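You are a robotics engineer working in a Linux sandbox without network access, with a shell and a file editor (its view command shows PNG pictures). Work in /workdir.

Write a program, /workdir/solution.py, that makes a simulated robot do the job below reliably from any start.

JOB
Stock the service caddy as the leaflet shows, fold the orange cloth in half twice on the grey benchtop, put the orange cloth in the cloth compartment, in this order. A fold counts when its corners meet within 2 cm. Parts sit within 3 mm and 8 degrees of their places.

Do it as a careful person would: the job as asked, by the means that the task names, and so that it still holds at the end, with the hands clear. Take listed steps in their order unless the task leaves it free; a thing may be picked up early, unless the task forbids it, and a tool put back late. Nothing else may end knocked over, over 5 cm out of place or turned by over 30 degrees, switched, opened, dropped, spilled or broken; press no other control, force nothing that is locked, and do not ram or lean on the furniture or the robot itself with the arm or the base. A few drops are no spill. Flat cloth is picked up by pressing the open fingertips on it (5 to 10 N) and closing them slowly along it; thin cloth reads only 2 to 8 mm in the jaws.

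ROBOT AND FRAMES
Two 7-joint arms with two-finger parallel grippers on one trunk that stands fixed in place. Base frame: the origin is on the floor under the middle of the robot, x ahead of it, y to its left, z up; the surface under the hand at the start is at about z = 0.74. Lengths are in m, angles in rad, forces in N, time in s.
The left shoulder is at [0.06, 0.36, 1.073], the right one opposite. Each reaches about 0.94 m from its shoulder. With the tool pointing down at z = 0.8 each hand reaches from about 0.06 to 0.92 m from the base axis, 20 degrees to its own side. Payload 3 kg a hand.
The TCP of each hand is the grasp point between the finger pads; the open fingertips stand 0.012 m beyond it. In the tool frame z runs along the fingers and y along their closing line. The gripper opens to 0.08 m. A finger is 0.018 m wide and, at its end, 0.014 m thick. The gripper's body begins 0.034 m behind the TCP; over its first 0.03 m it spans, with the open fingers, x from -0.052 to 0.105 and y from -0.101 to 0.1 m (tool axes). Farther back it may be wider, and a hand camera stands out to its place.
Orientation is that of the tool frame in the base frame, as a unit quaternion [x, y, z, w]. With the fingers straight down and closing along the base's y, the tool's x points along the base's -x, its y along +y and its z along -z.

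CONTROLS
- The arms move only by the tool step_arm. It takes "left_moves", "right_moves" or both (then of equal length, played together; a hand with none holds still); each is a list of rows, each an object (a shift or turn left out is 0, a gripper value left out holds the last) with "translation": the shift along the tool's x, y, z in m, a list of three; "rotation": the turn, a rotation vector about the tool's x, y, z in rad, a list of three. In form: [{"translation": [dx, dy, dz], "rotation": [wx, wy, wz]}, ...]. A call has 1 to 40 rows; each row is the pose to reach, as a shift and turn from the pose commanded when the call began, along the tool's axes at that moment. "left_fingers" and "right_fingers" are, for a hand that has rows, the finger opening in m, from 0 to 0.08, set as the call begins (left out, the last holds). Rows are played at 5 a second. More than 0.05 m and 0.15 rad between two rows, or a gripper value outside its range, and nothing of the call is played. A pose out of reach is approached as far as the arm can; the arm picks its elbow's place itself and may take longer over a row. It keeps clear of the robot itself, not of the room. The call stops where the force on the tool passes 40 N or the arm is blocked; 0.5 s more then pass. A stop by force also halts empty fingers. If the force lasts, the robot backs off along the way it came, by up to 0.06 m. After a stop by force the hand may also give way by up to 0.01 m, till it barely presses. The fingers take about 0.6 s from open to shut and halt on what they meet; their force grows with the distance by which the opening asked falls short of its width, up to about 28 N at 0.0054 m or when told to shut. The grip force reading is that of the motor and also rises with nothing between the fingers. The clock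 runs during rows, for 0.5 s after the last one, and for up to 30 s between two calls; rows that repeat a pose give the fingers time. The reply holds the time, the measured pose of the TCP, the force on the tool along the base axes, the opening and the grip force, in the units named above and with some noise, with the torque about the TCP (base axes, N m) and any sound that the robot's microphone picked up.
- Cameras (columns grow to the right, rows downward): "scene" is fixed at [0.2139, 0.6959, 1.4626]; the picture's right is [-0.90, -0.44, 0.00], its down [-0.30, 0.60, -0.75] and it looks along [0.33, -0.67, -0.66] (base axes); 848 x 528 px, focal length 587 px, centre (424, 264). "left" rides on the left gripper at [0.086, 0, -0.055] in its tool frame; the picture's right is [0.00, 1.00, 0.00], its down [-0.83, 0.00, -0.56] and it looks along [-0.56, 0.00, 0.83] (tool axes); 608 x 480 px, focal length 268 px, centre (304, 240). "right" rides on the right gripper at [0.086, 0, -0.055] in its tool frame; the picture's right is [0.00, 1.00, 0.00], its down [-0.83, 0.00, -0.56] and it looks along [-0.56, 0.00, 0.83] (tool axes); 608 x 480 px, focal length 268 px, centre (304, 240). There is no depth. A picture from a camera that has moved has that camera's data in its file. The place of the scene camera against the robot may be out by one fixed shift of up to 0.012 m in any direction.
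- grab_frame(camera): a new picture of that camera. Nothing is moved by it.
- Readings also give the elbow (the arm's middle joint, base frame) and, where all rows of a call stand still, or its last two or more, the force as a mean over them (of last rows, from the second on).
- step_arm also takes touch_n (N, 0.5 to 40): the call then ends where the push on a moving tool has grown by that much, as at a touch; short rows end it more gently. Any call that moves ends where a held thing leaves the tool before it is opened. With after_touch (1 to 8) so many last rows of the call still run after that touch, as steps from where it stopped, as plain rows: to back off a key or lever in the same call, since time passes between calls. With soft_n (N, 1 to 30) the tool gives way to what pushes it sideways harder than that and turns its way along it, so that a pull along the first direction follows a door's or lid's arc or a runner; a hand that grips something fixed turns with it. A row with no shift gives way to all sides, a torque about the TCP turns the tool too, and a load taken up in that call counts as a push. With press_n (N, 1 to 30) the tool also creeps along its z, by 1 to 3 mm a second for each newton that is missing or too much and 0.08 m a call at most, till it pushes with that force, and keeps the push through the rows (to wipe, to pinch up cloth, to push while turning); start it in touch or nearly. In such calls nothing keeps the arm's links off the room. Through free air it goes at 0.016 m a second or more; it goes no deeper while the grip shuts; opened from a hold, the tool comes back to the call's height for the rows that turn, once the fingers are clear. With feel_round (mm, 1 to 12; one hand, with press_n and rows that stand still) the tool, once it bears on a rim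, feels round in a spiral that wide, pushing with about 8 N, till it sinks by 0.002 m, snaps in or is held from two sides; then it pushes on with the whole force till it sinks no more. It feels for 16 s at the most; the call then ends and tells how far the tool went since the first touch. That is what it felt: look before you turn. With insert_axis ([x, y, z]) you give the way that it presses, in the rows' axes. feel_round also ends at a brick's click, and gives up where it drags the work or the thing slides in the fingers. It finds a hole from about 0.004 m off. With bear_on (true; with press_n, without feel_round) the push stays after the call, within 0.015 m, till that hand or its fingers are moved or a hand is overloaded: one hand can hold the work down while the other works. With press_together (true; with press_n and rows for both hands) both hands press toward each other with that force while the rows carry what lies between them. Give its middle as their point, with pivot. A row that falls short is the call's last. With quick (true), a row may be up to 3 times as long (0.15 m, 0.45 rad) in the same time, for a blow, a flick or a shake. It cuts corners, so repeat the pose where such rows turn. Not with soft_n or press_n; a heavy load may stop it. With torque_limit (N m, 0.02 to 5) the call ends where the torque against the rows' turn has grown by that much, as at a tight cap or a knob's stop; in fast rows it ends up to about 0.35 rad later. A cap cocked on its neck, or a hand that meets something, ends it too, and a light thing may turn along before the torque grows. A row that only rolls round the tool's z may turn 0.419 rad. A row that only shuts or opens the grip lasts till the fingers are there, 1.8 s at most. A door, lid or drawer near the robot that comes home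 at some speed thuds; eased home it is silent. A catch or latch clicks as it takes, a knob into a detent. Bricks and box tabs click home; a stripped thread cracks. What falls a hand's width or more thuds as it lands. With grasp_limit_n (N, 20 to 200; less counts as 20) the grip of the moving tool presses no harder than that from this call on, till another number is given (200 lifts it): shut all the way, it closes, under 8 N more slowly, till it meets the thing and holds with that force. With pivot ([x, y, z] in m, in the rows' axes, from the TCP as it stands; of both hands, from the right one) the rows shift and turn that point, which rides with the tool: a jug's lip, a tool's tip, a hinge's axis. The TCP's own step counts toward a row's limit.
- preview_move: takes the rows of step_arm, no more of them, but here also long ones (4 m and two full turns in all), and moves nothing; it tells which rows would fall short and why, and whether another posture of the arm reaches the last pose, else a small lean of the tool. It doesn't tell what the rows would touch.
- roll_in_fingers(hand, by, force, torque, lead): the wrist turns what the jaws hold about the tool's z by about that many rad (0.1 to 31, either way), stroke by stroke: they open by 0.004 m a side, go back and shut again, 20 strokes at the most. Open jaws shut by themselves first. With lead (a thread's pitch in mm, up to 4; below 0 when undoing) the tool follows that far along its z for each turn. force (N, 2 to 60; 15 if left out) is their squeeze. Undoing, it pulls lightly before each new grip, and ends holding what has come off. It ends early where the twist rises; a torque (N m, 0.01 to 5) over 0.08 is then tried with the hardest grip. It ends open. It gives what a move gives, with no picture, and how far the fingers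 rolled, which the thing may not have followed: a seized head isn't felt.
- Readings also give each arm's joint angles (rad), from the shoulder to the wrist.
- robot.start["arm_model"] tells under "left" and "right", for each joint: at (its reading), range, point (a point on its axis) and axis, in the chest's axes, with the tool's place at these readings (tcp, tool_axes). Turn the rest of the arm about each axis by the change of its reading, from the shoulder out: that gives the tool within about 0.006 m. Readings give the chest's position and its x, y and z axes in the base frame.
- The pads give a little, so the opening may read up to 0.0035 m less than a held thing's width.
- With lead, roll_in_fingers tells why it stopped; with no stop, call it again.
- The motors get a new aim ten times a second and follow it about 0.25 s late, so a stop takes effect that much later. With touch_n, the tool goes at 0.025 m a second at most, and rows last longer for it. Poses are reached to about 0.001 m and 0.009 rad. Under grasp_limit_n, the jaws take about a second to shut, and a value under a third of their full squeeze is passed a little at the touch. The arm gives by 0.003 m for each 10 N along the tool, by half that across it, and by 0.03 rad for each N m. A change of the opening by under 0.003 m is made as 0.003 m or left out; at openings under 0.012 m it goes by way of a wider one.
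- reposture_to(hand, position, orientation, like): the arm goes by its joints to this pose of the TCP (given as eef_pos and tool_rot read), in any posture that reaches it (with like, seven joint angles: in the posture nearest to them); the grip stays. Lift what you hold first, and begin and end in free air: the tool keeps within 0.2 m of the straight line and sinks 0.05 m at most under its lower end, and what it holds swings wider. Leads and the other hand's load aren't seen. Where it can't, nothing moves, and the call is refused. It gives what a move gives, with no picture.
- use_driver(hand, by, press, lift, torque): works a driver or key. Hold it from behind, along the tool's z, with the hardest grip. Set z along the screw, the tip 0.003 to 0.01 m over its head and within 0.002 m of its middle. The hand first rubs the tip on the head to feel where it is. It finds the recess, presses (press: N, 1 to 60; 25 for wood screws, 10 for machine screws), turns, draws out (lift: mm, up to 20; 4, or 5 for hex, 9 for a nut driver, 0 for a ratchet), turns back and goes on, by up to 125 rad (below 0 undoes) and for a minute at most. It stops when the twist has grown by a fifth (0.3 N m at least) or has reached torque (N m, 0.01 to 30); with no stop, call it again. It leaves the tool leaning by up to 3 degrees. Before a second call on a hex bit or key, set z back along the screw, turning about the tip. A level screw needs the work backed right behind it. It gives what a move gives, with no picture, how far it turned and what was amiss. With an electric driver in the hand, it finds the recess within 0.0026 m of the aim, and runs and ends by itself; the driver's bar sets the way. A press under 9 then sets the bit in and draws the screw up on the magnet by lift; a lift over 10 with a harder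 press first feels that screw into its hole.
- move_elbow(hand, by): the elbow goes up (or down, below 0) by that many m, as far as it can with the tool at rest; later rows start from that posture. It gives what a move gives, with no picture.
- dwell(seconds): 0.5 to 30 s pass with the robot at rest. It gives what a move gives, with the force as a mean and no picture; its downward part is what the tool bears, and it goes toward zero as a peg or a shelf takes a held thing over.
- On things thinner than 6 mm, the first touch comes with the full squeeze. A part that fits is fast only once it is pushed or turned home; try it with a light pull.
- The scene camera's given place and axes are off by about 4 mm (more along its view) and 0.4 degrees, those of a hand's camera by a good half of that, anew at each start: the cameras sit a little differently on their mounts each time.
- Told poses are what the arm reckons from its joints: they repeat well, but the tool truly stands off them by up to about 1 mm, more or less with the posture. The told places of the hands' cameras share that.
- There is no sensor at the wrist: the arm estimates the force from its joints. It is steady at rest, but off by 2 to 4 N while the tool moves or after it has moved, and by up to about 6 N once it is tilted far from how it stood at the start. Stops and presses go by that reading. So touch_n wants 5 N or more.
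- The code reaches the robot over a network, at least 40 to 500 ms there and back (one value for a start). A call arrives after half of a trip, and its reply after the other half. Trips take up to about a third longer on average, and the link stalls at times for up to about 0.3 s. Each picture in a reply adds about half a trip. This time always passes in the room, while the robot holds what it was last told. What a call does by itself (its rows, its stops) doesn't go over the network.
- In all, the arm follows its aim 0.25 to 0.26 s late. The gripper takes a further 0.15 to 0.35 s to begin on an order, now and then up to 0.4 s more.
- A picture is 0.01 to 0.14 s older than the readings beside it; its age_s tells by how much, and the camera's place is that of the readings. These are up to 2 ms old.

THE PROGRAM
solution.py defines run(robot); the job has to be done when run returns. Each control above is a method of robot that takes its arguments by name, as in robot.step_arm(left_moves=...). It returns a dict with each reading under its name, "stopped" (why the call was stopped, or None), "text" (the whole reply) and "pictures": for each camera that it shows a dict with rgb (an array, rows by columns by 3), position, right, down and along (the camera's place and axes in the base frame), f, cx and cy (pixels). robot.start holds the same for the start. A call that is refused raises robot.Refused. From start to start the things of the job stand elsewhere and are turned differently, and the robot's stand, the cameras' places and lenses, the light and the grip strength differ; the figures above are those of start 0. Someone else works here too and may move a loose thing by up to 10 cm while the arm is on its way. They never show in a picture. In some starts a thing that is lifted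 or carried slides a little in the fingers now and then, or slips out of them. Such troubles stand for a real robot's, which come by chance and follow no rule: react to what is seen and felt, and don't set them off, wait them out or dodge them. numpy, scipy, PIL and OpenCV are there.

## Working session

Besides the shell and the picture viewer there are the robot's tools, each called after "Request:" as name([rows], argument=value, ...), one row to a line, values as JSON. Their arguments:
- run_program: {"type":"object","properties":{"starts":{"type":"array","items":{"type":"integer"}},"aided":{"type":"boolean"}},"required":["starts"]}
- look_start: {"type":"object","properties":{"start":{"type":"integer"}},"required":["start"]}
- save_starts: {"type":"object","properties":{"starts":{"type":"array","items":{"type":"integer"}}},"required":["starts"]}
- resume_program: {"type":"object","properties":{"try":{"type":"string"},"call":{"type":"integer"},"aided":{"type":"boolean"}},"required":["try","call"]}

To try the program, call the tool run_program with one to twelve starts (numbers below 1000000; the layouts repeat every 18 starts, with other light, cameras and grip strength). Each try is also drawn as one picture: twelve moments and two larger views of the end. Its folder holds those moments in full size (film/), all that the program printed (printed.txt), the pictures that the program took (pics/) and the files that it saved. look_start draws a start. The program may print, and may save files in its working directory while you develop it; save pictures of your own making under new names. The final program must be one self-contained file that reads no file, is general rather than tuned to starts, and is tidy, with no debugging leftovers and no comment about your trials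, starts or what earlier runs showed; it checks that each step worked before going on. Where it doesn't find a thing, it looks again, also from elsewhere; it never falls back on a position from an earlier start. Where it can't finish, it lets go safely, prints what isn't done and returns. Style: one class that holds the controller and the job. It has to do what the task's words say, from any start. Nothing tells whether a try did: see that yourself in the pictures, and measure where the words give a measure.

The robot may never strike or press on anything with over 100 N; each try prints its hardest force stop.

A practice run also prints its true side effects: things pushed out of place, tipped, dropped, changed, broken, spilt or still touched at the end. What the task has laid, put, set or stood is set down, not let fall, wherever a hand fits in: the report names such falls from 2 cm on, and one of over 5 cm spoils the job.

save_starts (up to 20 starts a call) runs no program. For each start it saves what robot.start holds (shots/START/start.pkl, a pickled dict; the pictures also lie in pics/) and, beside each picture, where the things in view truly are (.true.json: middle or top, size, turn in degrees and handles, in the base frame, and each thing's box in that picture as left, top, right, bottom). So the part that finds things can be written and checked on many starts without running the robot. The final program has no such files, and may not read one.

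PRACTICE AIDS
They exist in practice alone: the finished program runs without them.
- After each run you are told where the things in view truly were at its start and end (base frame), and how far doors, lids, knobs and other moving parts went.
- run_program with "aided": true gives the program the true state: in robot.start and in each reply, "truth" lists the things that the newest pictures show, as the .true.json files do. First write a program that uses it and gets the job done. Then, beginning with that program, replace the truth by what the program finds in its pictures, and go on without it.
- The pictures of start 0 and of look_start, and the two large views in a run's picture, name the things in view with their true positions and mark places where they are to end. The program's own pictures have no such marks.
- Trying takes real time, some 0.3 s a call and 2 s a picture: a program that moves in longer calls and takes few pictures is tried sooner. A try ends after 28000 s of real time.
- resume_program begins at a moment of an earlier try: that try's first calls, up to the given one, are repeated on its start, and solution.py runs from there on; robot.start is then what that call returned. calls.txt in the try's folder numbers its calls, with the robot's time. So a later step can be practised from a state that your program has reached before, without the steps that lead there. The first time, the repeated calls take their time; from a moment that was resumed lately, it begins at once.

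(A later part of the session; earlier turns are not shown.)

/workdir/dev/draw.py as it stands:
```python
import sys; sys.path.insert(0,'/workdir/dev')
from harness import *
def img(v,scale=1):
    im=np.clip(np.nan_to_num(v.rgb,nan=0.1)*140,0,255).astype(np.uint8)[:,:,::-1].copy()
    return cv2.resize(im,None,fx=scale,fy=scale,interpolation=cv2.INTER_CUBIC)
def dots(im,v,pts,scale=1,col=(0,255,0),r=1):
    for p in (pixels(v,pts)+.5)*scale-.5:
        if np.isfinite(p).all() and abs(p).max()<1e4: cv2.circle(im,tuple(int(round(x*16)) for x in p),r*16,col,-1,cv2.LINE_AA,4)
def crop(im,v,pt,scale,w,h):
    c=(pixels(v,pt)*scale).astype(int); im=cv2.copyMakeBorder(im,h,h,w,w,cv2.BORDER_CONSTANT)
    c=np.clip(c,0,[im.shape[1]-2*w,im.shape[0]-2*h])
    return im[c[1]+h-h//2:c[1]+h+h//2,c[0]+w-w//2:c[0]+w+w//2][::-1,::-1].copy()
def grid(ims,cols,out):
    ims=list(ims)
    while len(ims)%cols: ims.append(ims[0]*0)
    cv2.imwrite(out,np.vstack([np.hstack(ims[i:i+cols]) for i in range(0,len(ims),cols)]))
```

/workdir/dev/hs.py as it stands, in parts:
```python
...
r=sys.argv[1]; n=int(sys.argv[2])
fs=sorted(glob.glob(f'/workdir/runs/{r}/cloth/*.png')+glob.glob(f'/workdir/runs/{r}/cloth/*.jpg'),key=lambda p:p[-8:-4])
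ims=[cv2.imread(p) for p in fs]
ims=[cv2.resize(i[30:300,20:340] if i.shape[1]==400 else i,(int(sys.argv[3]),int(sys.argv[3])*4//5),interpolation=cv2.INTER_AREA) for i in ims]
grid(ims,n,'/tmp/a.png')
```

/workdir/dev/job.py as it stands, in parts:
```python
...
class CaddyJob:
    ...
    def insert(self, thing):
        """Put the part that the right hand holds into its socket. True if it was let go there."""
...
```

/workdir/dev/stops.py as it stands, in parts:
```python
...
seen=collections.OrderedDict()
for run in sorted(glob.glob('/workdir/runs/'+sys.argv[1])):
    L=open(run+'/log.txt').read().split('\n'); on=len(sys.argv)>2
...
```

```bash
cd /workdir; cat > dev/pick.py <<'EOF'
"""pick.py cols width run:first-last ... : sheet of cloth pictures"""
import sys; sys.path.insert(0,'/workdir/dev')
from draw import *
import glob
ims=[]; W=int(sys.argv[2])
for a in sys.argv[3:]:
    r,*o=a.split(':'); lo,hi=map(int,o[0].split('-')) if o and o[0] else (0,9999); tags=o[1] if len(o)>1 else None
    for d in sorted(glob.glob('/workdir/runs/'+r)):
        for p in sorted(glob.glob(d+'/cloth/*.png')+glob.glob(d+'/cloth/*.jpg'),key=lambda p:p[-8:-4]):
            t=p.split('/')[-1][0]; t='0' if t.isdigit() else t
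            if lo<=int(p[-8:-4])<=hi and (t in tags if tags else p.endswith('png')):
                i=cv2.resize(cv2.imread(p),(W,W*3//4),interpolation=cv2.INTER_AREA)
                if p.endswith('jpg'): cv2.putText(i,d[-7:].split('t')[-1]+' '+p[-9:-4],(3,12),0,.4,(0,255,255),1)
                ims.append(i)
grid(ims,int(sys.argv[1]),'/tmp/a.png')
EOF
python dev/pick.py 6 250 030_start1:300-440 030_start17:290-370 030_start6:185-260 030_start10:200-255 030_start3:240-290; grep -h 'trailing \[' runs/030_start{1,17,6,10,3}/log.txt | sed 's/array//g' | cut -c1-100
```

```text
 318  631.1 trailing [([0.6679, 0.1697])]
 335  666.0 trailing [([ 0.682 , -0.1522])]
 373  755.2 trailing [([ 0.6716, -0.1599])]
 420  863.1 trailing [([0.6763, 0.1143]), ([ 0.6725, -0.1581])]
 309  713.8 trailing []
 219  460.7 trailing [([0.6069, 0.1522])]
 236  498.9 trailing [([0.6267, 0.123 ]), ([ 0.6299, -0.1549])]
 316  709.4 trailing []
 217  442.1 trailing []
 234  478.1 trailing [([0.5425, 0.147 ]), ([ 0.5498, -0.1268])]
 268  573.7 trailing [([0.5837, 0.1446]), ([ 0.5917, -0.1324])]
```

View /tmp/a.png

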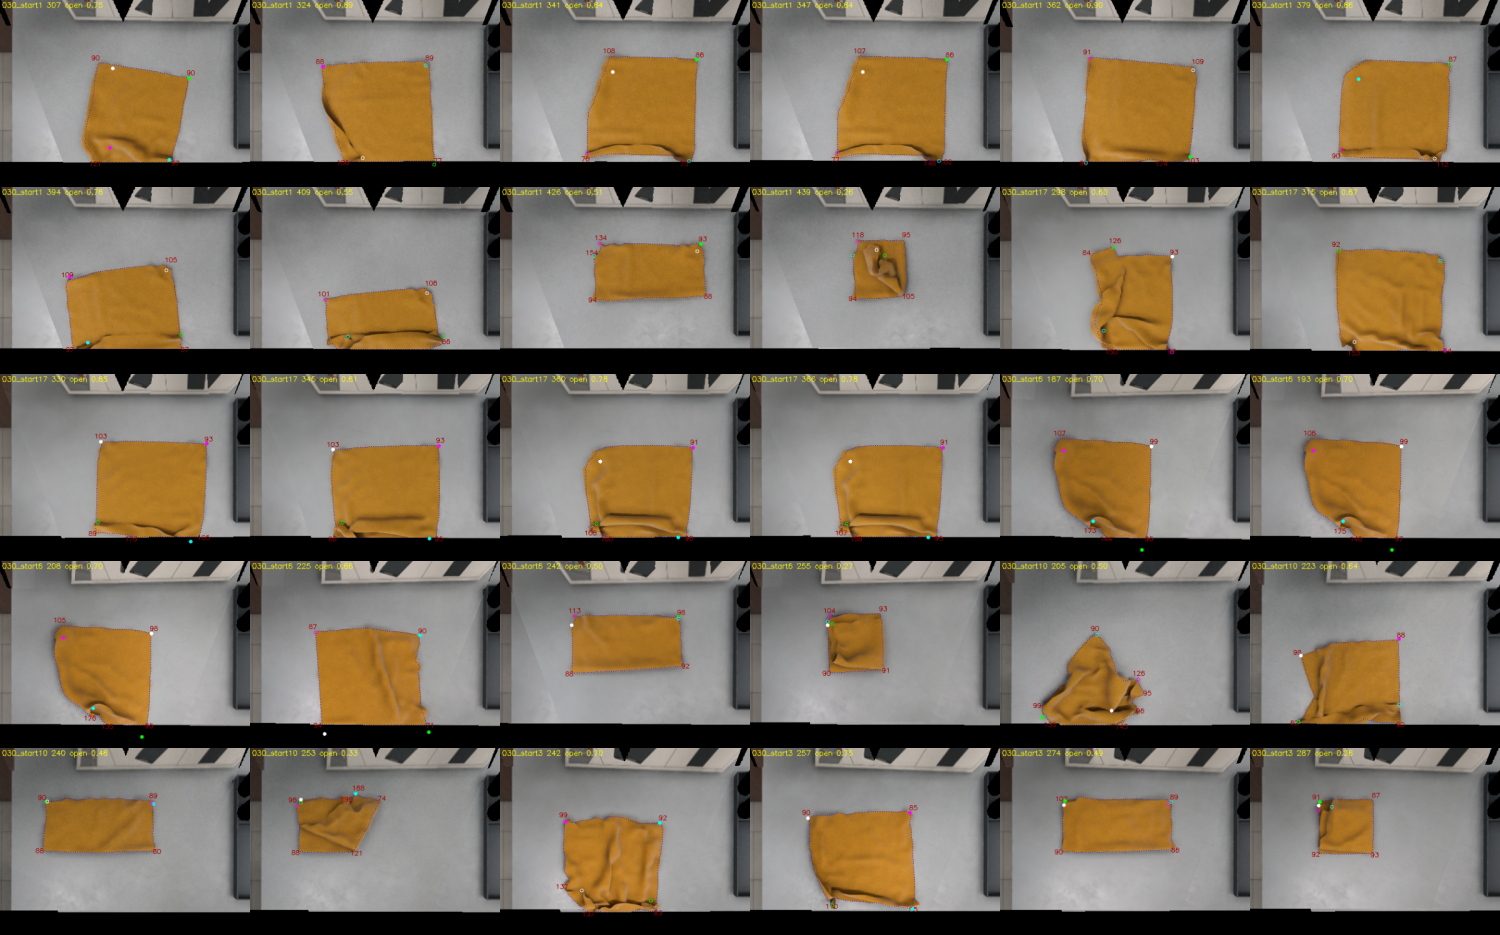

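```bash
cd /workdir; cat > dev/hg.py <<'EOF'
import sys,glob,re,numpy as np
for run in sorted(glob.glob('/workdir/runs/'+sys.argv[1])):
    L=open(run+'/log.txt').read().split('\n'); plan='';pos=None
    for i,l in enumerate(L):
        w=l.split()
        if len(w)<3: continue
        if w[2]=='TRUE': op=w[-2]
        if w[2]=='PLAN': plan=l
        if w[2]=='.' and ' l[' in l and ' r[' in l: pos=np.array([eval(x) for x in re.findall(r' [lr](\[[^\]]*\])',l)])
        if w[2] in('hang','trail') and 'whole=True' in plan and float(op)>.6 and 'OC' in l and '-> True' in l and (w[2]=='hang' or first):
            o=np.array(eval(l.split('OC ')[1].split(' cpu')[0])); 
            if w[2]=='hang':
                top=np.argsort(-o[:,2])[:2]; bot=np.argsort(-o[:,2])[2:]; top=top[np.argsort(-o[top,1])]; bot=bot[np.argsort(-o[bot,1])]; first=True
                f=lambda a:str((a*1000).round().astype(int).tolist()).replace(' ','')
                print(run.split('t')[-1],w[0],op,'sep %.0f'%(1e3*(pos[0,1]-pos[1,1])),'top',f(o[top]-pos),'bot',f(o[bot]-pos),end=' ')
            else: print('lay',f(o[bot]-pos)); first=False
EOF
python dev/hg.py '030_*'
```

```text
1 315 0.75 sep 207 top [[9,-20,-19],[0,-18,-13]] bot [[27,23,-272],[30,-4,-264]] lay [[156,68,-162],[161,0,-142]]
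1 332 0.89 sep 239 top [[-1,16,-11],[0,-9,13]] bot [[-17,3,-272],[6,-35,-266]] lay [[137,-48,-163],[172,-35,-162]]
1 355 0.84 sep 238 top [[1,7,-2],[7,-19,-25]] bot [[48,8,-273],[16,-14,-259]] lay [[178,11,-152],[143,-22,-146]]
1 370 0.9 sep 244 top [[0,8,-5],[1,-8,-10]] bot [[-4,1,-269],[-15,-31,-273]] lay [[118,-39,-162],[158,-39,-159]]
1 402 0.78 sep 257 top [[20,-23,-2],[0,-5,-4]] bot [[-22,43,-169],[-3,33,-188]] lay [[40,39,-160],[44,30,-152]]
10 231 0.64 sep 224 top [[-3,15,-11],[-1,-17,-11]] bot [[11,41,-267],[13,-19,-269]] lay [[167,40,-155],[169,-19,-149]]
17 338 0.85 sep 241 top [[1,11,-9],[-8,0,-43]] bot [[-16,17,-226],[36,-14,-232]] lay [[120,30,-163],[135,-10,-161]]
17 353 0.81 sep 234 top [[7,-6,-5],[-8,-9,-41]] bot [[-9,-8,-208],[30,-13,-232]] lay [[93,-6,-161],[125,-24,-161]]
17 374 0.78 sep 203 top [[-13,28,4],[4,-10,-27]] bot [[19,37,-244],[-7,3,-256]] lay [[148,53,-144],[157,-4,-161]]
3 250 0.7 sep 200 top [[-3,-7,17],[0,-9,-25]] bot [[64,29,-220],[37,10,-260]] lay [[140,47,-162],[153,-2,-162]]
3 265 0.75 sep 233 top [[1,24,-12],[0,-16,-11]] bot [[0,36,-269],[-10,-16,-276]] lay [[168,33,-162],[172,-18,-157]]
6 216 0.7 sep 211 top [[7,8,-7],[20,-49,7]] bot [[37,19,-257],[-15,-4,-261]] lay [[135,47,-156],[129,-27,-162]]
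6 233 0.86 sep 240 top [[0,4,4],[-1,-15,-12]] bot [[-7,12,-270],[8,-37,-277]] lay [[162,11,-158],[166,-35,-158]]
6 313 0.65 sep 207 top [[8,3,-51],[-6,13,6]] bot [[22,20,-219],[-24,124,-223]] lay [[94,31,-140],[82,128,-161]]
```

```bash
cd /workdir; ls; wc -l src/*.py dev/*.py; cat solution.py
```

```text
dev
pics
runs
shots
solution.py
src
start0
    90 src/a_head.py
   238 src/b_geom.py
   383 src/c_see.py
   265 src/d_ctrl.py
   469 src/e_parts.py
   307 src/f_cloth.py
    12 src/z_run.py
    46 dev/base.py
    42 dev/c1.py
    40 dev/cl.py
    22 dev/cs.py
    14 dev/dm.py
    16 dev/draw.py
    35 dev/ev.py
    45 dev/full.py
    18 dev/g1.py
    64 dev/g2.py
    16 dev/g3.py
    87 dev/harness.py
    16 dev/held.py
    16 dev/hg.py
     8 dev/hs.py
  1764 dev/job.py
    13 dev/mont.py
    15 dev/pick.py
    18 dev/seat.py
    15 dev/show.py
    13 dev/stops.py
    30 dev/sum.py
    12 dev/t1.py
    36 dev/t2.py
    34 dev/t3.py
    14 dev/t4.py
     8 dev/t5.py
    31 dev/t6.py
    23 dev/t7.py
    31 dev/x1.py
    32 dev/x2.py
    69 dev/x3.py
  4407 total
import sys
sys.path.insert(0, '/workdir/dev')
from full import *
def run(robot):
    v = [dict(), dict(roll=0, press=11), dict(h=.05, short=.056, rise=.14)][start_no() % 3]
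    full(robot, 900, True, **v)
```

```bash
cd /workdir; cat src/a_head.py src/b_geom.py src/c_see.py
```

```text
"""Stock the service caddy, fold the orange cloth twice and lay it into the cloth compartment.

A tool pose is (x, y, z, yaw, pitch, roll) in the base frame. With all angles 0 the fingers
point down and close along y, and the hand camera is on the robot's side. A positive pitch
leans the fingertips away from the camera. The place of a thing is a 4 x 4 matrix.
"""
import itertools
import math
from types import SimpleNamespace as Bag

import cv2
import numpy as np
from scipy.ndimage import gaussian_filter1d, minimum_filter1d
from scipy.optimize import least_squares
from scipy.spatial.distance import cdist
from scipy.spatial.transform import Rotation

HANDS = ("left", "right")
OTHER = {"left": "right", "right": "left"}
SIDE = {"left": 1.0, "right": -1.0}
SHOULDER = {"left": np.array([0.06, 0.36, 1.073]), "right": np.array([0.06, -0.36, 1.073])}
UP = np.array([0.0, 0.0, 1.0])
FINGERTIP = 0.012
ELBOW_ROOM = 0.03  # the least gap between the two arms
RIGHTING = 0.44  # the pitch at which a fallen part is taken, so that a quarter turn stands it up

BENCH_HEIGHT = 0.74
BENCH_SIZE = (0.58, 0.835)
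WALL = 0.303  # from the middle of the bench
LEAFLET_WIDTH, LEAFLET_DEPTH = 0.42, 0.193
LEAFLET_FOOT, LEAFLET_TOP = (0.0, 0.003), (0.153, 0.265)  # (depth, height) of the sheet's edges
CADDY_SIZE = (0.316, 0.2, 0.024)
CADDY_FLOOR, SOCKET_RIM, SOCKET_WALL = 0.004, 0.0205, 0.0036
COMPARTMENT_MIDDLE, COMPARTMENT_SIZE = (-0.059, 0.0), 0.19
CLOTH_SIDE = 0.283
HEM_INSET = 0.014  # how far from its edges the cloth is pinched
PINCH = 0.04  # the opening with which the fingertips are set on it
TUNE = Bag(op=0.046, margin=0.009, roll=0.015, press=8, short=0.046, h=0.038, tilt=0.35, rise=0.17, inset=0.025, tol=0.02,
           lay=((0.12, 0.22), (0.12, 0.22), (0.12, 0.22), (0.12, 0.165), (0.09, 0.125), (0.05, 0.08), (0.02, 0.04), (0, 0.012), (0, 0.012)))
# The fingertips' courses as (distance, height). The first lays half of a hanging cloth down;
# the second, measured from the edge that trails, carries the held edge back onto it.
HALF_LAY = ((0.03, 0.255), (0.09, 0.22), (0.16, 0.185), (0.22, 0.15))
FOLD_ARC = ((0.16, 0.115), (0.13, 0.105), (0.09, 0.09), (0.05, 0.06), (0.025, 0.03), (0.012, 0.011), (0.007, 0), (0.007, 0))

LID = 0.010  # tubes and pots have a darker lid; boxes have their label in the upper half
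LABEL_FREE = 0.55  # the share of a part's picture that its label leaves to its colour at the least
# Hue (degrees), its tolerance and the least saturation, with the benchtop taken as grey.
COLOURS = {
    "red": (2, 9, 0.40), "brown": (20, 8, 0.28), "orange": (34, 13, 0.33), "yellow": (46.5, 6, 0.45),
    "green": (138, 30, 0.22), "blue": (220, 18, 0.35), "purple": (265, 18, 0.26),
}


def solid(colour, size, bottom, top, bevel=0.0007):
    """An upright prism with blunt edges: a cylinder for one size (diameter), a box for two."""
    def ring(inset):
        if len(size) == 1:
            turn = np.linspace(0, 2 * math.pi, 24, endpoint=False)
            return np.c_[np.cos(turn), np.sin(turn)] * (size[0] / 2 - inset)
        return np.array([[1, 1], [-1, 1], [-1, -1], [1, -1]]) * (np.array(size) / 2 - inset - bevel / 2)

    levels = ((bevel, bottom), (0, bottom + bevel), (0, top - bevel), (bevel, top))
    points = np.vstack([np.c_[ring(inset), np.full(len(ring(0)), z)] for inset, z in levels])
    return Bag(colour=colour, round=len(size) == 1, size=np.resize(size, 2), ring=ring(0),
               bottom=bottom, top=top, points=points)


def part(name, socket, hold, *solids):
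    """A part, its socket's place in the caddy and the height at which it is held."""
    body, key = solids[0], next(s for s in solids if s.colour != "white")
    return Bag(name=name, socket=socket, hold=hold, solids=solids, body=body, key=key, round=body.round,
               bottle=body.round and len(solids) > 1, size=body.size,
               height=solids[-1].top, points=np.vstack([s.points for s in solids]))


# The leaflet's steps, in their order.
PARTS = (
    part("white cleaner bottle", (0.128, 0.0702), 0.050,
         solid("white", [0.028], 0, 0.0613), solid("red", [0.0156], 0.0613, 0.072)),
    part("black battery pack", (0.128, 0.0234), 0.048,
         solid("black", [0.016, 0.030], 0, 0.056), solid("white", [0.007, 0.011], 0.056, 0.0593)),
    part("green screw tube", (0.128, -0.0234), 0.046, solid("green", [0.0218], 0, 0.058)),
    part("brown oil bottle", (0.128, -0.0702), 0.043,
         solid("brown", [0.025], 0, 0.0495), solid("white", [0.0124], 0.0495, 0.060)),
    part("yellow grease pot", (0.066, 0.0702), 0.036, solid("yellow", [0.0309], 0, 0.040)),
    part("purple fuse box", (0.066, 0.0234), 0.037, solid("purple", [0.018, 0.024], 0, 0.040)),
    part("blue servo tester", (0.066, -0.0234), 0.041,
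         solid("blue", [0.017, 0.032], 0, 0.046), solid("black", [0.0097], 0.046, 0.0544)),
    part("red horn box", (0.066, -0.0702), 0.037, solid("red", [0.024, 0.028], 0, 0.042)),
)


# ---------------------------------------------------------------- geometry

def unit(v):
    return v / (np.linalg.norm(v, axis=-1, keepdims=True) + 1e-12)


def wrap(angle, around=0.0, period=2 * math.pi):
    return (angle - around + period / 2) % period - period / 2 + around


def heading(v):
    return math.atan2(v[1], v[0])


def place(origin, turn=(0, 0, 0)):
    """The matrix of a place, from its origin and a rotation vector or a yaw."""
    matrix = np.eye(4)
    matrix[:3, :3] = Rotation.from_rotvec(UP * turn if np.isscalar(turn) else turn).as_matrix()
    matrix[:3, 3] = origin
    return matrix


def carry(matrix, points):
    return np.asarray(points) @ matrix[:3, :3].T + matrix[:3, 3]


def tool_place(pose):
    matrix = place(pose[:3])
    matrix[:3, :3] = Rotation.from_euler("ZYX", [pose[3], -pose[4], pose[5]]).as_matrix() * [-1, 1, -1]
    return matrix


def tool_pose(hand, matrix):
    """The pose of a tool place, with the yaw taken within the wrist's range."""
    yaw, pitch, roll = Rotation.from_matrix(matrix[:3, :3] * [-1, 1, -1]).as_euler("ZYX")
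    middle = heading(matrix[:3, 3] - SHOULDER[hand]) - SIDE[hand] * math.pi / 4
    return np.r_[matrix[:3, 3], wrap(yaw, middle), -pitch, roll]


def pose_at(point, yaw=0.0, pitch=0.0, roll=0.0):
    return np.r_[point, yaw, pitch, roll]


def shifted(pose, by):
    return pose + np.r_[by, 0, 0, 0]


def lifted(poses, by):
    return {hand: shifted(pose, UP * by) for hand, pose in poses.items()}


def backed(pose, distance):
    return shifted(pose, -distance * tool_place(pose)[:3, 2])


def viewing(point, distance, yaw=0.0, pitch=-0.3):
    """The tool pose whose camera has the point in the clear part of its picture."""
    axes = tool_place(pose_at((0, 0, 0), yaw, pitch))[:3, :3]
    camera = np.asarray(point) - distance * axes @ [-0.37, 0, 0.93]
    return pose_at(camera - axes @ [0.086, 0, -0.055], yaw, pitch)


def steps_between(a, b, step, turn=0.13):
    return max(1, math.ceil(max(np.linalg.norm(b[:3] - a[:3]) / step, np.linalg.norm(b[3:] - a[3:]) / turn)))


def subdivided(course, count):
    return np.vstack([np.linspace(a, b, count + 1)[1:] for a, b in zip(course, course[1:])])


def lattice(*axes):
    return np.stack(np.meshgrid(*axes, indexing="ij"), -1).reshape(-1, len(axes))


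def block(low, high, pitch):
    return lattice(*[np.linspace(a, b, math.ceil((b - a) / pitch) + 1) for a, b in zip(low, high)])


def along_ring(ring, pitch, shortest=0.0):
    """Points along the sides of a closed polygon that are long enough, and its direction at each."""
    points, directions = [], []
    for a, b in zip(ring, np.roll(ring, -1, 0)):
        length = np.linalg.norm(b - a)
        count = max(int(length > shortest), round(length / pitch))
        share = (np.arange(count) + 1) / (count + 1)
        points.append(a + share[:, None] * (b - a))
        directions.append(np.tile(unit(b - a), (count, 1)))
    return np.vstack(points), np.vstack(directions)


def rectangle(size, z=0.0):
    return np.c_[np.array([[1, 1], [-1, 1], [-1, -1], [1, -1]]) * np.array(size[:2]) / 2, np.full(4, z)]


def lies(matrix):
    return matrix[2, 2] < 0.7


def end_for_end(thing, matrix):
    return matrix @ place(UP * thing.body.top, (math.pi, 0, 0))


def postures(thing, fallen, step):
    """The ways in which a part can stand, or lie, on the origin."""
    if not fallen:
        return [place((0, 0, 0), yaw) for yaw in np.arange(0, step / 2 if thing.round else 3.1, step)]
    return [place(UP * thing.size[side] / 2, yaw) @ place((0, 0, 0), (0, math.pi / 2, 0))
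            @ place(-UP * thing.height / 2, side * math.pi / 2)
            for side in range(2 - thing.round) for yaw in np.arange(0, 6.2 if len(thing.solids) > 1 else 3.1, step)]


def squared(thing, in_hand):
    """How a part sits in the tool's frame once the closing pads have squared it up."""
    local = in_hand[1, :3] * [1, 1, 0]
    across = in_hand[:3, :3] @ unit(local if thing.round else local * (np.abs(local) == np.abs(local).max()))
    matrix = place((0, 0, 0), np.cross(across, [0, 1, 0])) @ in_hand
    matrix[1, 3] = 0
    return matrix


def solid_distance(shape, matrix, points):
    local = (points - matrix[:3, 3]) @ matrix[:3, :3]
    if shape.round:
        across = np.linalg.norm(local[:, :2], axis=1, keepdims=True) - shape.size[0] / 2
    else:
        across = np.abs(local[:, :2]) - shape.size / 2
    gaps = np.c_[across, np.maximum(local[:, 2] - shape.top, shape.bottom - local[:, 2])]
    return np.linalg.norm(np.maximum(gaps, 0), axis=1) + np.minimum(gaps.max(1), 0)


def caddy_distance(matrix, points):
    """Distance from the caddy, with only the cloth compartment taken as hollow."""
    local = (points - matrix[:3, 3]) @ matrix[:3, :3]
    outside = (np.abs(local[:, :2]) - np.array(CADDY_SIZE[:2]) / 2).max(1)
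    hollow = COMPARTMENT_SIZE / 2 - np.abs(local[:, :2] - COMPARTMENT_MIDDLE).max(1)
    return np.maximum.reduce([outside, hollow, local[:, 2] - CADDY_SIZE[2]])


def leaflet_distance(matrix, points):
    """Distance from the leaflet with its stand, whose origin is the middle of its foot."""
    x, y, z = ((points - matrix[:3, 3]) @ matrix[:3, :3]).T
    slope = unit(np.subtract(LEAFLET_TOP, LEAFLET_FOOT))
    front = np.maximum(z * slope[0] - x * slope[1], -x)
    gaps = np.c_[np.maximum.reduce([front, z - LEAFLET_TOP[1], x - LEAFLET_DEPTH]), np.abs(y) - LEAFLET_WIDTH / 2]
    return np.linalg.norm(np.maximum(gaps, 0), axis=1) + np.minimum(gaps.max(1), 0)


# ---------------------------------------------------------------- the arm's shape

HAND_BODY = np.vstack([
    block((-0.013, -0.096, -0.034), (0.013, 0.096, -0.034), 0.012),
    block((-0.023, -0.102, -0.066), (0.023, 0.102, -0.066), 0.024),
    block((-0.023, -0.102, -0.115), (0.023, 0.102, -0.115), 0.046),
    block((-0.052, -0.017, -0.083), (-0.028, 0.017, -0.043), 0.024),
    block((0.072, -0.016, -0.083), (0.108, 0.016, -0.044), 0.024),
])
PAD = block((-0.009, 0, -0.005), (0.009, 0.0145, FINGERTIP), 0.009)
KNUCKLE = np.vstack([block((-0.010, 0.010, -0.012), (0.010, 0.020, -0.012), 0.01),
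                     block((-0.011, 0.010, -0.034), (0.011, 0.027, -0.021), 0.013)])


def fingers(opening, shape):
    one = shape + [0, opening / 2, 0]
    return one, one * [1, -1, 1]


def hand_balls(hand, pose):
    return np.vstack([np.c_[carry(tool_place(pose), HAND_BODY), np.full(len(HAND_BODY), 0.004)], arm_shape(hand, pose)[1]])


def gap_between(balls, others):
    return (cdist(balls[:, :3], others[:, :3]) - balls[:, 3:] - others[:, 3]).min()


def arms_gap(poses):
    return gap_between(*[hand_balls(hand, pose) for hand, pose in poses.items()])


def leaned(pose, turn):
    """The pose, turned about its TCP by a rotation vector."""
    matrix = place(pose[:3], turn)[:3, :3] @ tool_place(pose)[:3, :3]
    yaw, pitch, roll = Rotation.from_matrix(matrix * [-1, 1, -1]).as_euler("ZYX")
    return pose_at(pose[:3], wrap(yaw, pose[3]), -pitch, roll)


def at_ease(hand, pose):
    """The pose, leaned no more than the arm needs far out or close to its shoulder."""
    outward = unit((pose[:3] - SHOULDER[hand]) * [1, 1, 0])
    for lean in sorted(np.arange(-14, 20) * 0.05, key=abs):
        eased = leaned(pose, lean * np.cross(outward, UP))
        flange = backed(eased, 0.207)[:3] - SHOULDER[hand]
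        if math.hypot(*flange[:2]) > 0.33 and arm_shape(hand, shifted(eased, 0.02 * outward))[0]:
            return eased
    return pose


def kept_apart(poses):
    """The hands' poses at ease, and leaned away from each other till there is room between them."""
    if len(poses) == 1:
        return {hand: at_ease(hand, pose) for hand, pose in poses.items()}
    axis = np.cross(UP, unit((poses["left"] - poses["right"])[:3]))
    for lean in np.arange(0, 0.75, 0.05):
        apart = {hand: at_ease(hand, leaned(pose, SIDE[hand] * lean * axis)) for hand, pose in poses.items()}
        if arms_gap(apart) > ELBOW_ROOM:
            break
    return apart


def arm_shape(hand, pose):
    """Whether the arm reaches the pose with its elbow up, and balls that cover its wrist."""
    matrix = tool_place(pose)
    axis = matrix[:3, 2]
    flange = pose[:3] - 0.207 * axis
    outward = unit((flange - SHOULDER[hand]) * [1, 1, 0])
    hinge = np.cross(outward, UP)
    for _ in range(4):
        offset = unit(np.cross(hinge, axis))
        wrist = flange - 0.088 * offset
        span = wrist - SHOULDER[hand]
        length = np.linalg.norm(span)
        outward = unit(span * [1, 1, 0])
        corner = math.acos(np.clip((0.3928**2 + length**2 - 0.3266**2) / (2 * 0.3928 * length), -1, 1))
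        slope = math.asin(span[2] / length) - corner - 0.212
        forearm = outward * math.cos(slope) + UP * math.sin(slope)
        bend = np.cross(axis, forearm)
        hinge = unit(bend + 0.3 * max(0.0, 1 - np.linalg.norm(bend) / 0.5) * np.cross(outward, UP))
        hinge *= math.copysign(1, hinge @ np.cross(outward, UP) + 0.3)
    flex = math.atan2(bend @ hinge, axis @ forearm)
    twist = wrap(math.atan2(hinge @ matrix[:3, 0], -hinge @ matrix[:3, 1]), pose[3] - heading(outward))
    twist *= SIDE[hand]
    sideways = abs(axis @ np.cross(outward, UP))
    reached = 0.215 < length < 0.695 and -3.4 < twist < 1.85 and (flex > 0.25 or flex > -0.4 and sideways < 0.08)
    inner = wrist + SIDE[hand] * 0.075 * hinge
    balls = [(pose[:3] - 0.14 * axis, 0.055), (flange, 0.06), (flange - 0.05 * axis, 0.055), (wrist, 0.065),
             (inner, 0.06), (inner - 0.1 * forearm, 0.06), (wrist - 0.22 * forearm, 0.075)]
    return reached, np.array([np.r_[centre, radius] for centre, radius in balls])


# ---------------------------------------------------------------- pictures

def project(camera, focal, points):
    local = (points - camera[:3, 3]) @ camera[:3, :3]
    return local[..., :2] / np.maximum(local[..., 2:], 0.01) * focal[0] + focal[1:]


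def pixels(view, points):
    return project(view.camera, view.focal, np.asarray(points))


def ground(view, spots, z):
    """Where the lines of sight through these pixels meet the level z."""
< truncated lines 344-418 >
...sees_top(thing, view, matrix):
    return carry(np.linalg.inv(matrix), view.camera[:3, 3])[2] > thing.body.top


def part_outline(thing, view, matrix):
    points, directions = silhouette(view, matrix, thing.body, 0.002)
    if len(thing.solids) > 1:
        clear = depth_inside(view, matrix, thing.solids[1], points) < -1.5
        cap_points, cap_directions = silhouette(view, matrix, thing.solids[1], 0.002)
        shown = sees_top(thing, view, matrix) | (depth_inside(view, matrix, thing.body, cap_points) < -1.5)
        points = np.vstack([points[clear], cap_points[shown]])
        directions = np.vstack([directions[clear], cap_directions[shown]])
    return points, directions


def telling(thing, matrix):
    """The solid by whose colour a part is known: a fallen bottle may hide its cap."""
    return thing.body if lies(matrix) else thing.key


def part_probes(thing, view, matrix):
    """Points that show the part's main colour, points around it that do not, and its cap."""
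    key, top = telling(thing, matrix), thing.solids[-1]
    points, directions = silhouette(view, matrix, key, 0.004)
    middle = key.points.mean(0)
    sight = carry(np.linalg.inv(matrix), view.camera[:3, 3]) - middle
    outward = unit(np.cross(directions, sight))
    outward *= np.sign(((points - middle) * outward).sum(1, keepdims=True))
    inside = np.vstack([points - 0.002 * outward, (points[::2] + middle) / 2])
    cap = UP[None] * (top.bottom + 3 * top.top) / 4
    if top is not key and sees_top(thing, view, matrix):
        inside = inside[depth_inside(view, matrix, top, inside) < -0.5]
    elif top is key or depth_inside(view, matrix, key, cap)[0] > -1:
        cap = cap[:0]
    return inside, points + 0.003 * outward, cap


def part_scores(thing, view, matrix, shifts):
    """How well a view shows the part at the given place, moved by each of the shifts."""
    def seen(points, colour):
        return mean_seen(sample(likeness(view, colour), pixels(view, carry(matrix, points) + shifts[:, None])))

    inside, outside, cap = part_probes(thing, view, matrix)
    shown, around = [seen(points, telling(thing, matrix).colour) for points in (inside, outside)]
    score = 0.5 * shown + 0.5 * np.minimum(1, shown / LABEL_FREE) - 1.2 * around
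    if len(cap):
        score *= 0.8 + 0.2 * np.nan_to_num(seen(cap, thing.solids[-1].colour), nan=0.5)
    return score


def top_sign(thing, view, matrix):
    """How clearly a view shows the lid or label where this place has it: about 1 if so, 0 if not."""
    top, ring = thing.body.top, thing.body.ring
    if thing.round:
        normals, light, dark = unit(ring), top - LID - np.array([0.0015, 0.0025]), top - LID + np.array([0.0015, 0.0025])
    else:
        ring = lattice(np.array([-0.5, 0.5]), np.linspace(-0.3, 0.3, 7)) * thing.size
        normals, light, dark = np.sign(ring) * [1, 0], top * np.linspace(0.6, 0.82, 5), top * np.linspace(0.18, 0.4, 5)
    eye = carry(np.linalg.inv(matrix), view.camera[:3, 3]) - UP * top / 2
    ring = ring[normals @ unit(eye)[:2] > 0.3]
    spots = [pixels(view, carry(matrix, np.c_[np.repeat(ring, len(z), 0), np.tile(z, len(ring))])) for z in (light, dark)]
    if thing.round:
        plain = np.min([sample(likeness(view, thing.key.colour), s) for s in spots], axis=0) > 0.5
        contrast = np.log(np.divide(*[sample(view.rgb, s[plain]).max(1) + 0.02 for s in spots])) / 0.2
    else:
        contrast = np.log(np.divide(*[sample(view.rgb, s).min(1) + 0.05 for s in spots]))
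    return np.nanmedian(contrast) if np.isfinite(contrast).sum() > 3 else 0.0


def socket_outline(*_):
    rims = [along_ring(np.c_[s.ring + p.socket, np.full(len(s.ring), SOCKET_RIM)], 0.004)
            for p in PARTS for s in [solid("white", p.size[:2 - p.round] + 2 * SOCKET_WALL, 0, 0, 0)]]
    return np.vstack([r[0] for r in rims]), np.vstack([r[1] for r in rims])


def leaflet_outline(*_):
    (x0, z0), (x1, z1), y = LEAFLET_FOOT, LEAFLET_TOP, LEAFLET_WIDTH / 2
    return along_ring(np.array([[x0, y, z0], [x0, -y, z0], [x1, -y, z1], [x1, y, z1]]), 0.008)


def bench_outline(*_):
    """The free edges of the benchtop: the near one and the left one."""
    points, directions = along_ring(rectangle(BENCH_SIZE), 0.01)
    free = (directions[:, 0] < -0.5) | (directions[:, 1] < -0.5)
    return points[free], directions[free]


def fit_edges(views, arrange, outline, spread, reaches, bright_inside=False, start=0.0):
    """Fit an outline to the edges in the views.

    arrange(state, view) gives the camera's place and the thing's place for a state, which
    is expected within spread of 0. Blur may swell the whole outline a little. Returns the
    state and the share of the outline in sight that lies on an edge, with short sides
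    counting as much as long ones.
    """
    state, swell, share = np.zeros(len(spread)) + start, 0.0, 0.0
    for reach in reaches:
        found, in_sight, weights = [], [], []
        for view in views:
            camera, matrix = arrange(state, view)
            points, directions = outline(view, matrix)
            spots = project(camera, view.focal, carry(matrix, points))
            course = unit(project(camera, view.focal, carry(matrix, points + 1e-4 * directions)) - spots)
            normals = course[:, ::-1] * [-1, 1]
            offsets = np.arange(-reach - 0.75, reach + 0.8, 0.25)
            profile = np.sqrt(sample(view.rgb, spots[:, None] + normals[:, None] * offsets[:, None]))
            change = profile[:, :-6] - profile[:, 6:]
            strength = change.sum(2) / math.sqrt(3) if bright_inside else np.linalg.norm(change, axis=2)
            offsets = offsets[3:-3]
            clear = np.isfinite(strength).all(1)
            strength = np.nan_to_num(strength)
            peaks = (strength[:, 1:-1] >= strength[:, :-2]) & (strength[:, 1:-1] >= strength[:, 2:])
            merit = peaks * strength[:, 1:-1] * np.exp(-0.5 * (offsets[1:-1] / reach) ** 2)
            good = clear & (merit.max(1) > 0.035)
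            edges = spots + normals * offsets[1:-1][merit.argmax(1), None]
            found.append((view, points[good], edges[good], normals[good]))
            weight = clear.sum() / (8 + (np.maximum(normals @ normals[clear].T, 0) ** 8).sum(1))
            in_sight += list(weight[clear])
            weights += list(weight[good])
        if len(in_sight) < 12:
            return state, 0.0

        def misses(scaled):
            gaps = []
            for view, points, edges, normals in found:
                camera, matrix = arrange(scaled[1:] * spread, view)
                gaps.append(((project(camera, view.focal, carry(matrix, points)) - edges) * normals).sum(1))
            return np.concatenate(gaps) + 0.15 * scaled[0]

        def cost(scaled):
            gaps = misses(scaled)
            return np.r_[np.sign(gaps) * reach / 3 * np.sqrt(np.log1p((3 * gaps / reach) ** 2)), scaled]

        scaled = least_squares(cost, np.r_[swell, state / spread], max_nfev=12).x
        state, swell = scaled[1:] * spread, scaled[0]
        share = np.dot(np.abs(misses(scaled)) < 1.0, weights) / sum(in_sight)
    return state, share


def refine(views, matrix, outline, spread, reaches, bright_inside=False, axes=None):
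    """The place near the given one that fits best, and the share of its outline that is met.

    spread holds the expected shift and turn along and about the given axes (else the base's).
    """
    spread = np.asarray(spread, float)
    free = spread > 0
    pivot = place(matrix[:3, 3]) if axes is None else axes

    def moved(state):
        full = np.zeros(6)
        full[free] = state
        return pivot @ place(full[:3], full[3:]) @ np.linalg.inv(pivot) @ matrix

    state, share = fit_edges(views, lambda s, view: (view.camera, moved(s)), outline, spread[free], reaches,
                             bright_inside)
    return moved(state), share


def distinct(scored, count, apart):
    """The best few of (score, place) pairs that lie apart from each other."""
    best = []
    for _, matrix in sorted(scored, key=lambda pair: -pair[0]):
        if len(best) < count and all(np.linalg.norm(matrix[:3, 3] - other[:3, 3]) > apart for other in best):
            best.append(matrix)
    return best


def sweep(views, feature, inside, outside, origins, yaws, count=1):
    """Among level places, those where the feature is highest inside as against outside."""
    scored = []
    images = [feature(view).astype(np.float32) for view in views]
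    for yaw in yaws:
        turn = place((0, 0, 0), yaw)
        contrast = np.hstack([sample(image, pixels(view, carry(turn, inside) + origins[:, None]))
                              - sample(image, pixels(view, carry(turn, outside) + origins[:, None]))
                              for view, image in zip(views, images)])
        scores = np.nan_to_num(mean_seen(np.clip(contrast, -1, 1), 0.25), nan=-1)
        scored += [(scores[i], place(origins[i], yaw)) for i in np.argsort(-scores)[:20 * count]]
    return distinct(scored, count, 0.025)


# ---------------------------------------------------------------- the cloth's outline

def traced(mask, origin, pitch):
    """The outline of the largest patch in a map, counter-clockwise, with a point every 2 mm."""
    rings = cv2.findContours(mask.astype(np.uint8), cv2.RETR_EXTERNAL, cv2.CHAIN_APPROX_NONE)[0]
    ring = max(rings, key=cv2.contourArea, default=np.zeros((0, 1, 2)))[:, 0, ::-1] * pitch + origin
    if len(ring) < 40:
        return None
    ring = gaussian_filter1d(ring[::1 if signed_area(ring) > 0 else -1], 1.5, axis=0, mode="wrap")
    length = np.r_[0, np.cumsum(np.linalg.norm(ring - np.roll(ring, -1, 0), axis=1))]
    marks = np.arange(0, length[-1], 0.002)
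    return np.stack([np.interp(marks, length[:-1], values, period=length[-1]) for values in ring.T], 1)


def cross(a, b):
    return a[..., 0] * b[..., 1] - a[..., 1] * b[..., 0]


def square_to(way):
    """The direction a quarter turn to the left of this one."""
    return np.array([-way[1], way[0]])


def signed_area(ring):
    return cross(ring, np.roll(ring, -1, 0)).sum() / 2


def stretch_of(ring, first, last):
    return ring[np.arange(first, last + 1) % len(ring)]


def line_through(points):
    """The middle and direction of the line that fits the points, and their largest distance from it."""
    middle = points.mean(0)
    direction = np.linalg.svd(points - middle, full_matrices=False)[2][0]
    direction *= np.sign(direction @ (points[-1] - points[0]) + 1e-9)
    return middle, direction, np.abs(cross(points - middle, direction)).max()


def corners_of(ring):
    """The outline's convex corners: index, tip, inner angle, the ways of both edges and the way inward."""
    ahead, behind = [unit(np.roll(ring, -k, 0) - ring) for k in (12, -12)]
    angles = np.arctan2(cross(ahead, behind), (ahead * behind).sum(1)) % (2 * math.pi)
    found = []
    for i in np.flatnonzero((angles < 2.4) & (angles == minimum_filter1d(angles, 21, mode="wrap"))):
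        _, ahead, _ = line_through(stretch_of(ring, i + 4, i + 22))
        _, behind, _ = line_through(stretch_of(ring, i - 22, i - 4)[::-1])
        found.append(Bag(index=i, tip=ring[i], ahead=ahead, behind=behind, inward=unit(ahead + behind),
                         angle=math.atan2(cross(ahead, behind), ahead @ behind) % (2 * math.pi)))
    return found


def straight_run(ring, corner, way):
    """How many points of the outline run straight on from a corner, forward (1) or backward (-1)."""
    points = ring[(corner.index + way * np.arange(3, 170)) % len(ring)]
    return next((n for n in range(12, len(points)) if line_through(points[:n])[2] > 0.006), len(points)) + 2


def hems_of(ring):
    """Pairs of spots to pinch on what looks like one hem, from a corner on, each with a merit."""
    corners, found = [c for c in corners_of(ring) if 1.05 < c.angle < 1.95], []
    openness = signed_area(ring) / CLOTH_SIDE**2
    for a, b in itertools.permutations(corners, 2):
        points = stretch_of(ring, a.index, a.index + (b.index - a.index) % len(ring))
        bulge = np.abs(cross(points - a.tip, unit(b.tip - a.tip))).max()
        short = CLOTH_SIDE - 0.006 - np.linalg.norm(a.tip - b.tip)
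        misfit = max(short / 0.04, -short / 0.015) + bulge / 0.04 + abs(a.angle - 1.55) + abs(b.angle - 1.55)
        found.append(Bag(holds=[hem_hold(a, 1), hem_hold(b, -1)], whole=True, merit=2 + 1.4 * openness - misfit))
    for corner, way in itertools.product(corners, (1, -1)):
        run = straight_run(ring, corner, way)
        if 58 < run < 146 and openness > 0.3:
            merit = 0.6 + min(run, 110) / 110 - 1.5 * abs(corner.angle - 1.55)
            found += [Bag(holds=[hem_hold(corner, way), rim_hold(ring, corner.index + way * count)], whole=False,
                          merit=merit + 0.001 * (count - 100)) for count in {min(run - 6, n) for n in (85, 100, 115)}]
    return [hem for hem in found if hem.merit > 0.9]


def oblong_of(ring, short, long, tolerance):
    """Where the sides of the outline meet, counter-clockwise from the far left; None unless it is such an oblong."""
    box = cv2.boxPoints(cv2.minAreaRect(ring.astype(np.float32)))
    box = box[::1 if signed_area(box) > 0 else -1]
    box = np.roll(box, -np.argmax(box.sum(1)), 0)
    ends = (ring @ unit(unit(box - np.roll(box, 1, 0)) + unit(box - np.roll(box, -1, 0))).T).argmax(0)
    tips, counts = ring[ends], (np.roll(ends, -1) - ends) % len(ring)
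    sides = np.linalg.norm(tips - np.roll(tips, -1, 0), axis=1)
    misses = np.r_[sides - [short, long, short, long], np.linalg.norm(tips[:2] - tips[2:], axis=1) - math.hypot(short, long)]
    if np.abs(misses).max() > tolerance or signed_area(ring) < 0.93 * signed_area(tips):
        return None
    lines = [line_through(stretch_of(ring, end + 10, end + count - 10)) for end, count in zip(ends, counts)]
    return np.array([p + d * cross(q - p, e) / cross(d, e) for (p, d, _), (q, e, _) in zip(lines[-1:] + lines, lines)])


def corner_hold(corner):
    """Where to pinch a corner, and the heading across which the fingers close best."""
    return corner.tip + 0.023 * corner.inward, heading(corner.inward)


def hem_hold(corner, way):
    """The same, for fingers that close square to the hem that runs on from the corner this way."""
    return corner.tip + HEM_INSET * (corner.ahead + corner.behind), heading(corner.inward) - way * math.pi / 4


def rim_hold(ring, index):
    points = stretch_of(ring, index - 12, index + 12)
    chord = unit(points[-1] - points[0])
    return points[12] + HEM_INSET * square_to(chord), heading(chord)


def tips_of(ring):
    """Single spots to pinch, each with a merit: corners that are sharp and stick out come first."""
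    middle = ring.mean(0)
    return ([Bag(holds=[corner_hold(c)], merit=0.3 - 0.5 * max(0.0, c.angle - 1.6) + 3 * np.linalg.norm(c.tip - middle))
             for c in corners_of(ring)] + [Bag(holds=[rim_hold(ring, i)], merit=-0.5) for i in range(0, len(ring), 30)])
```

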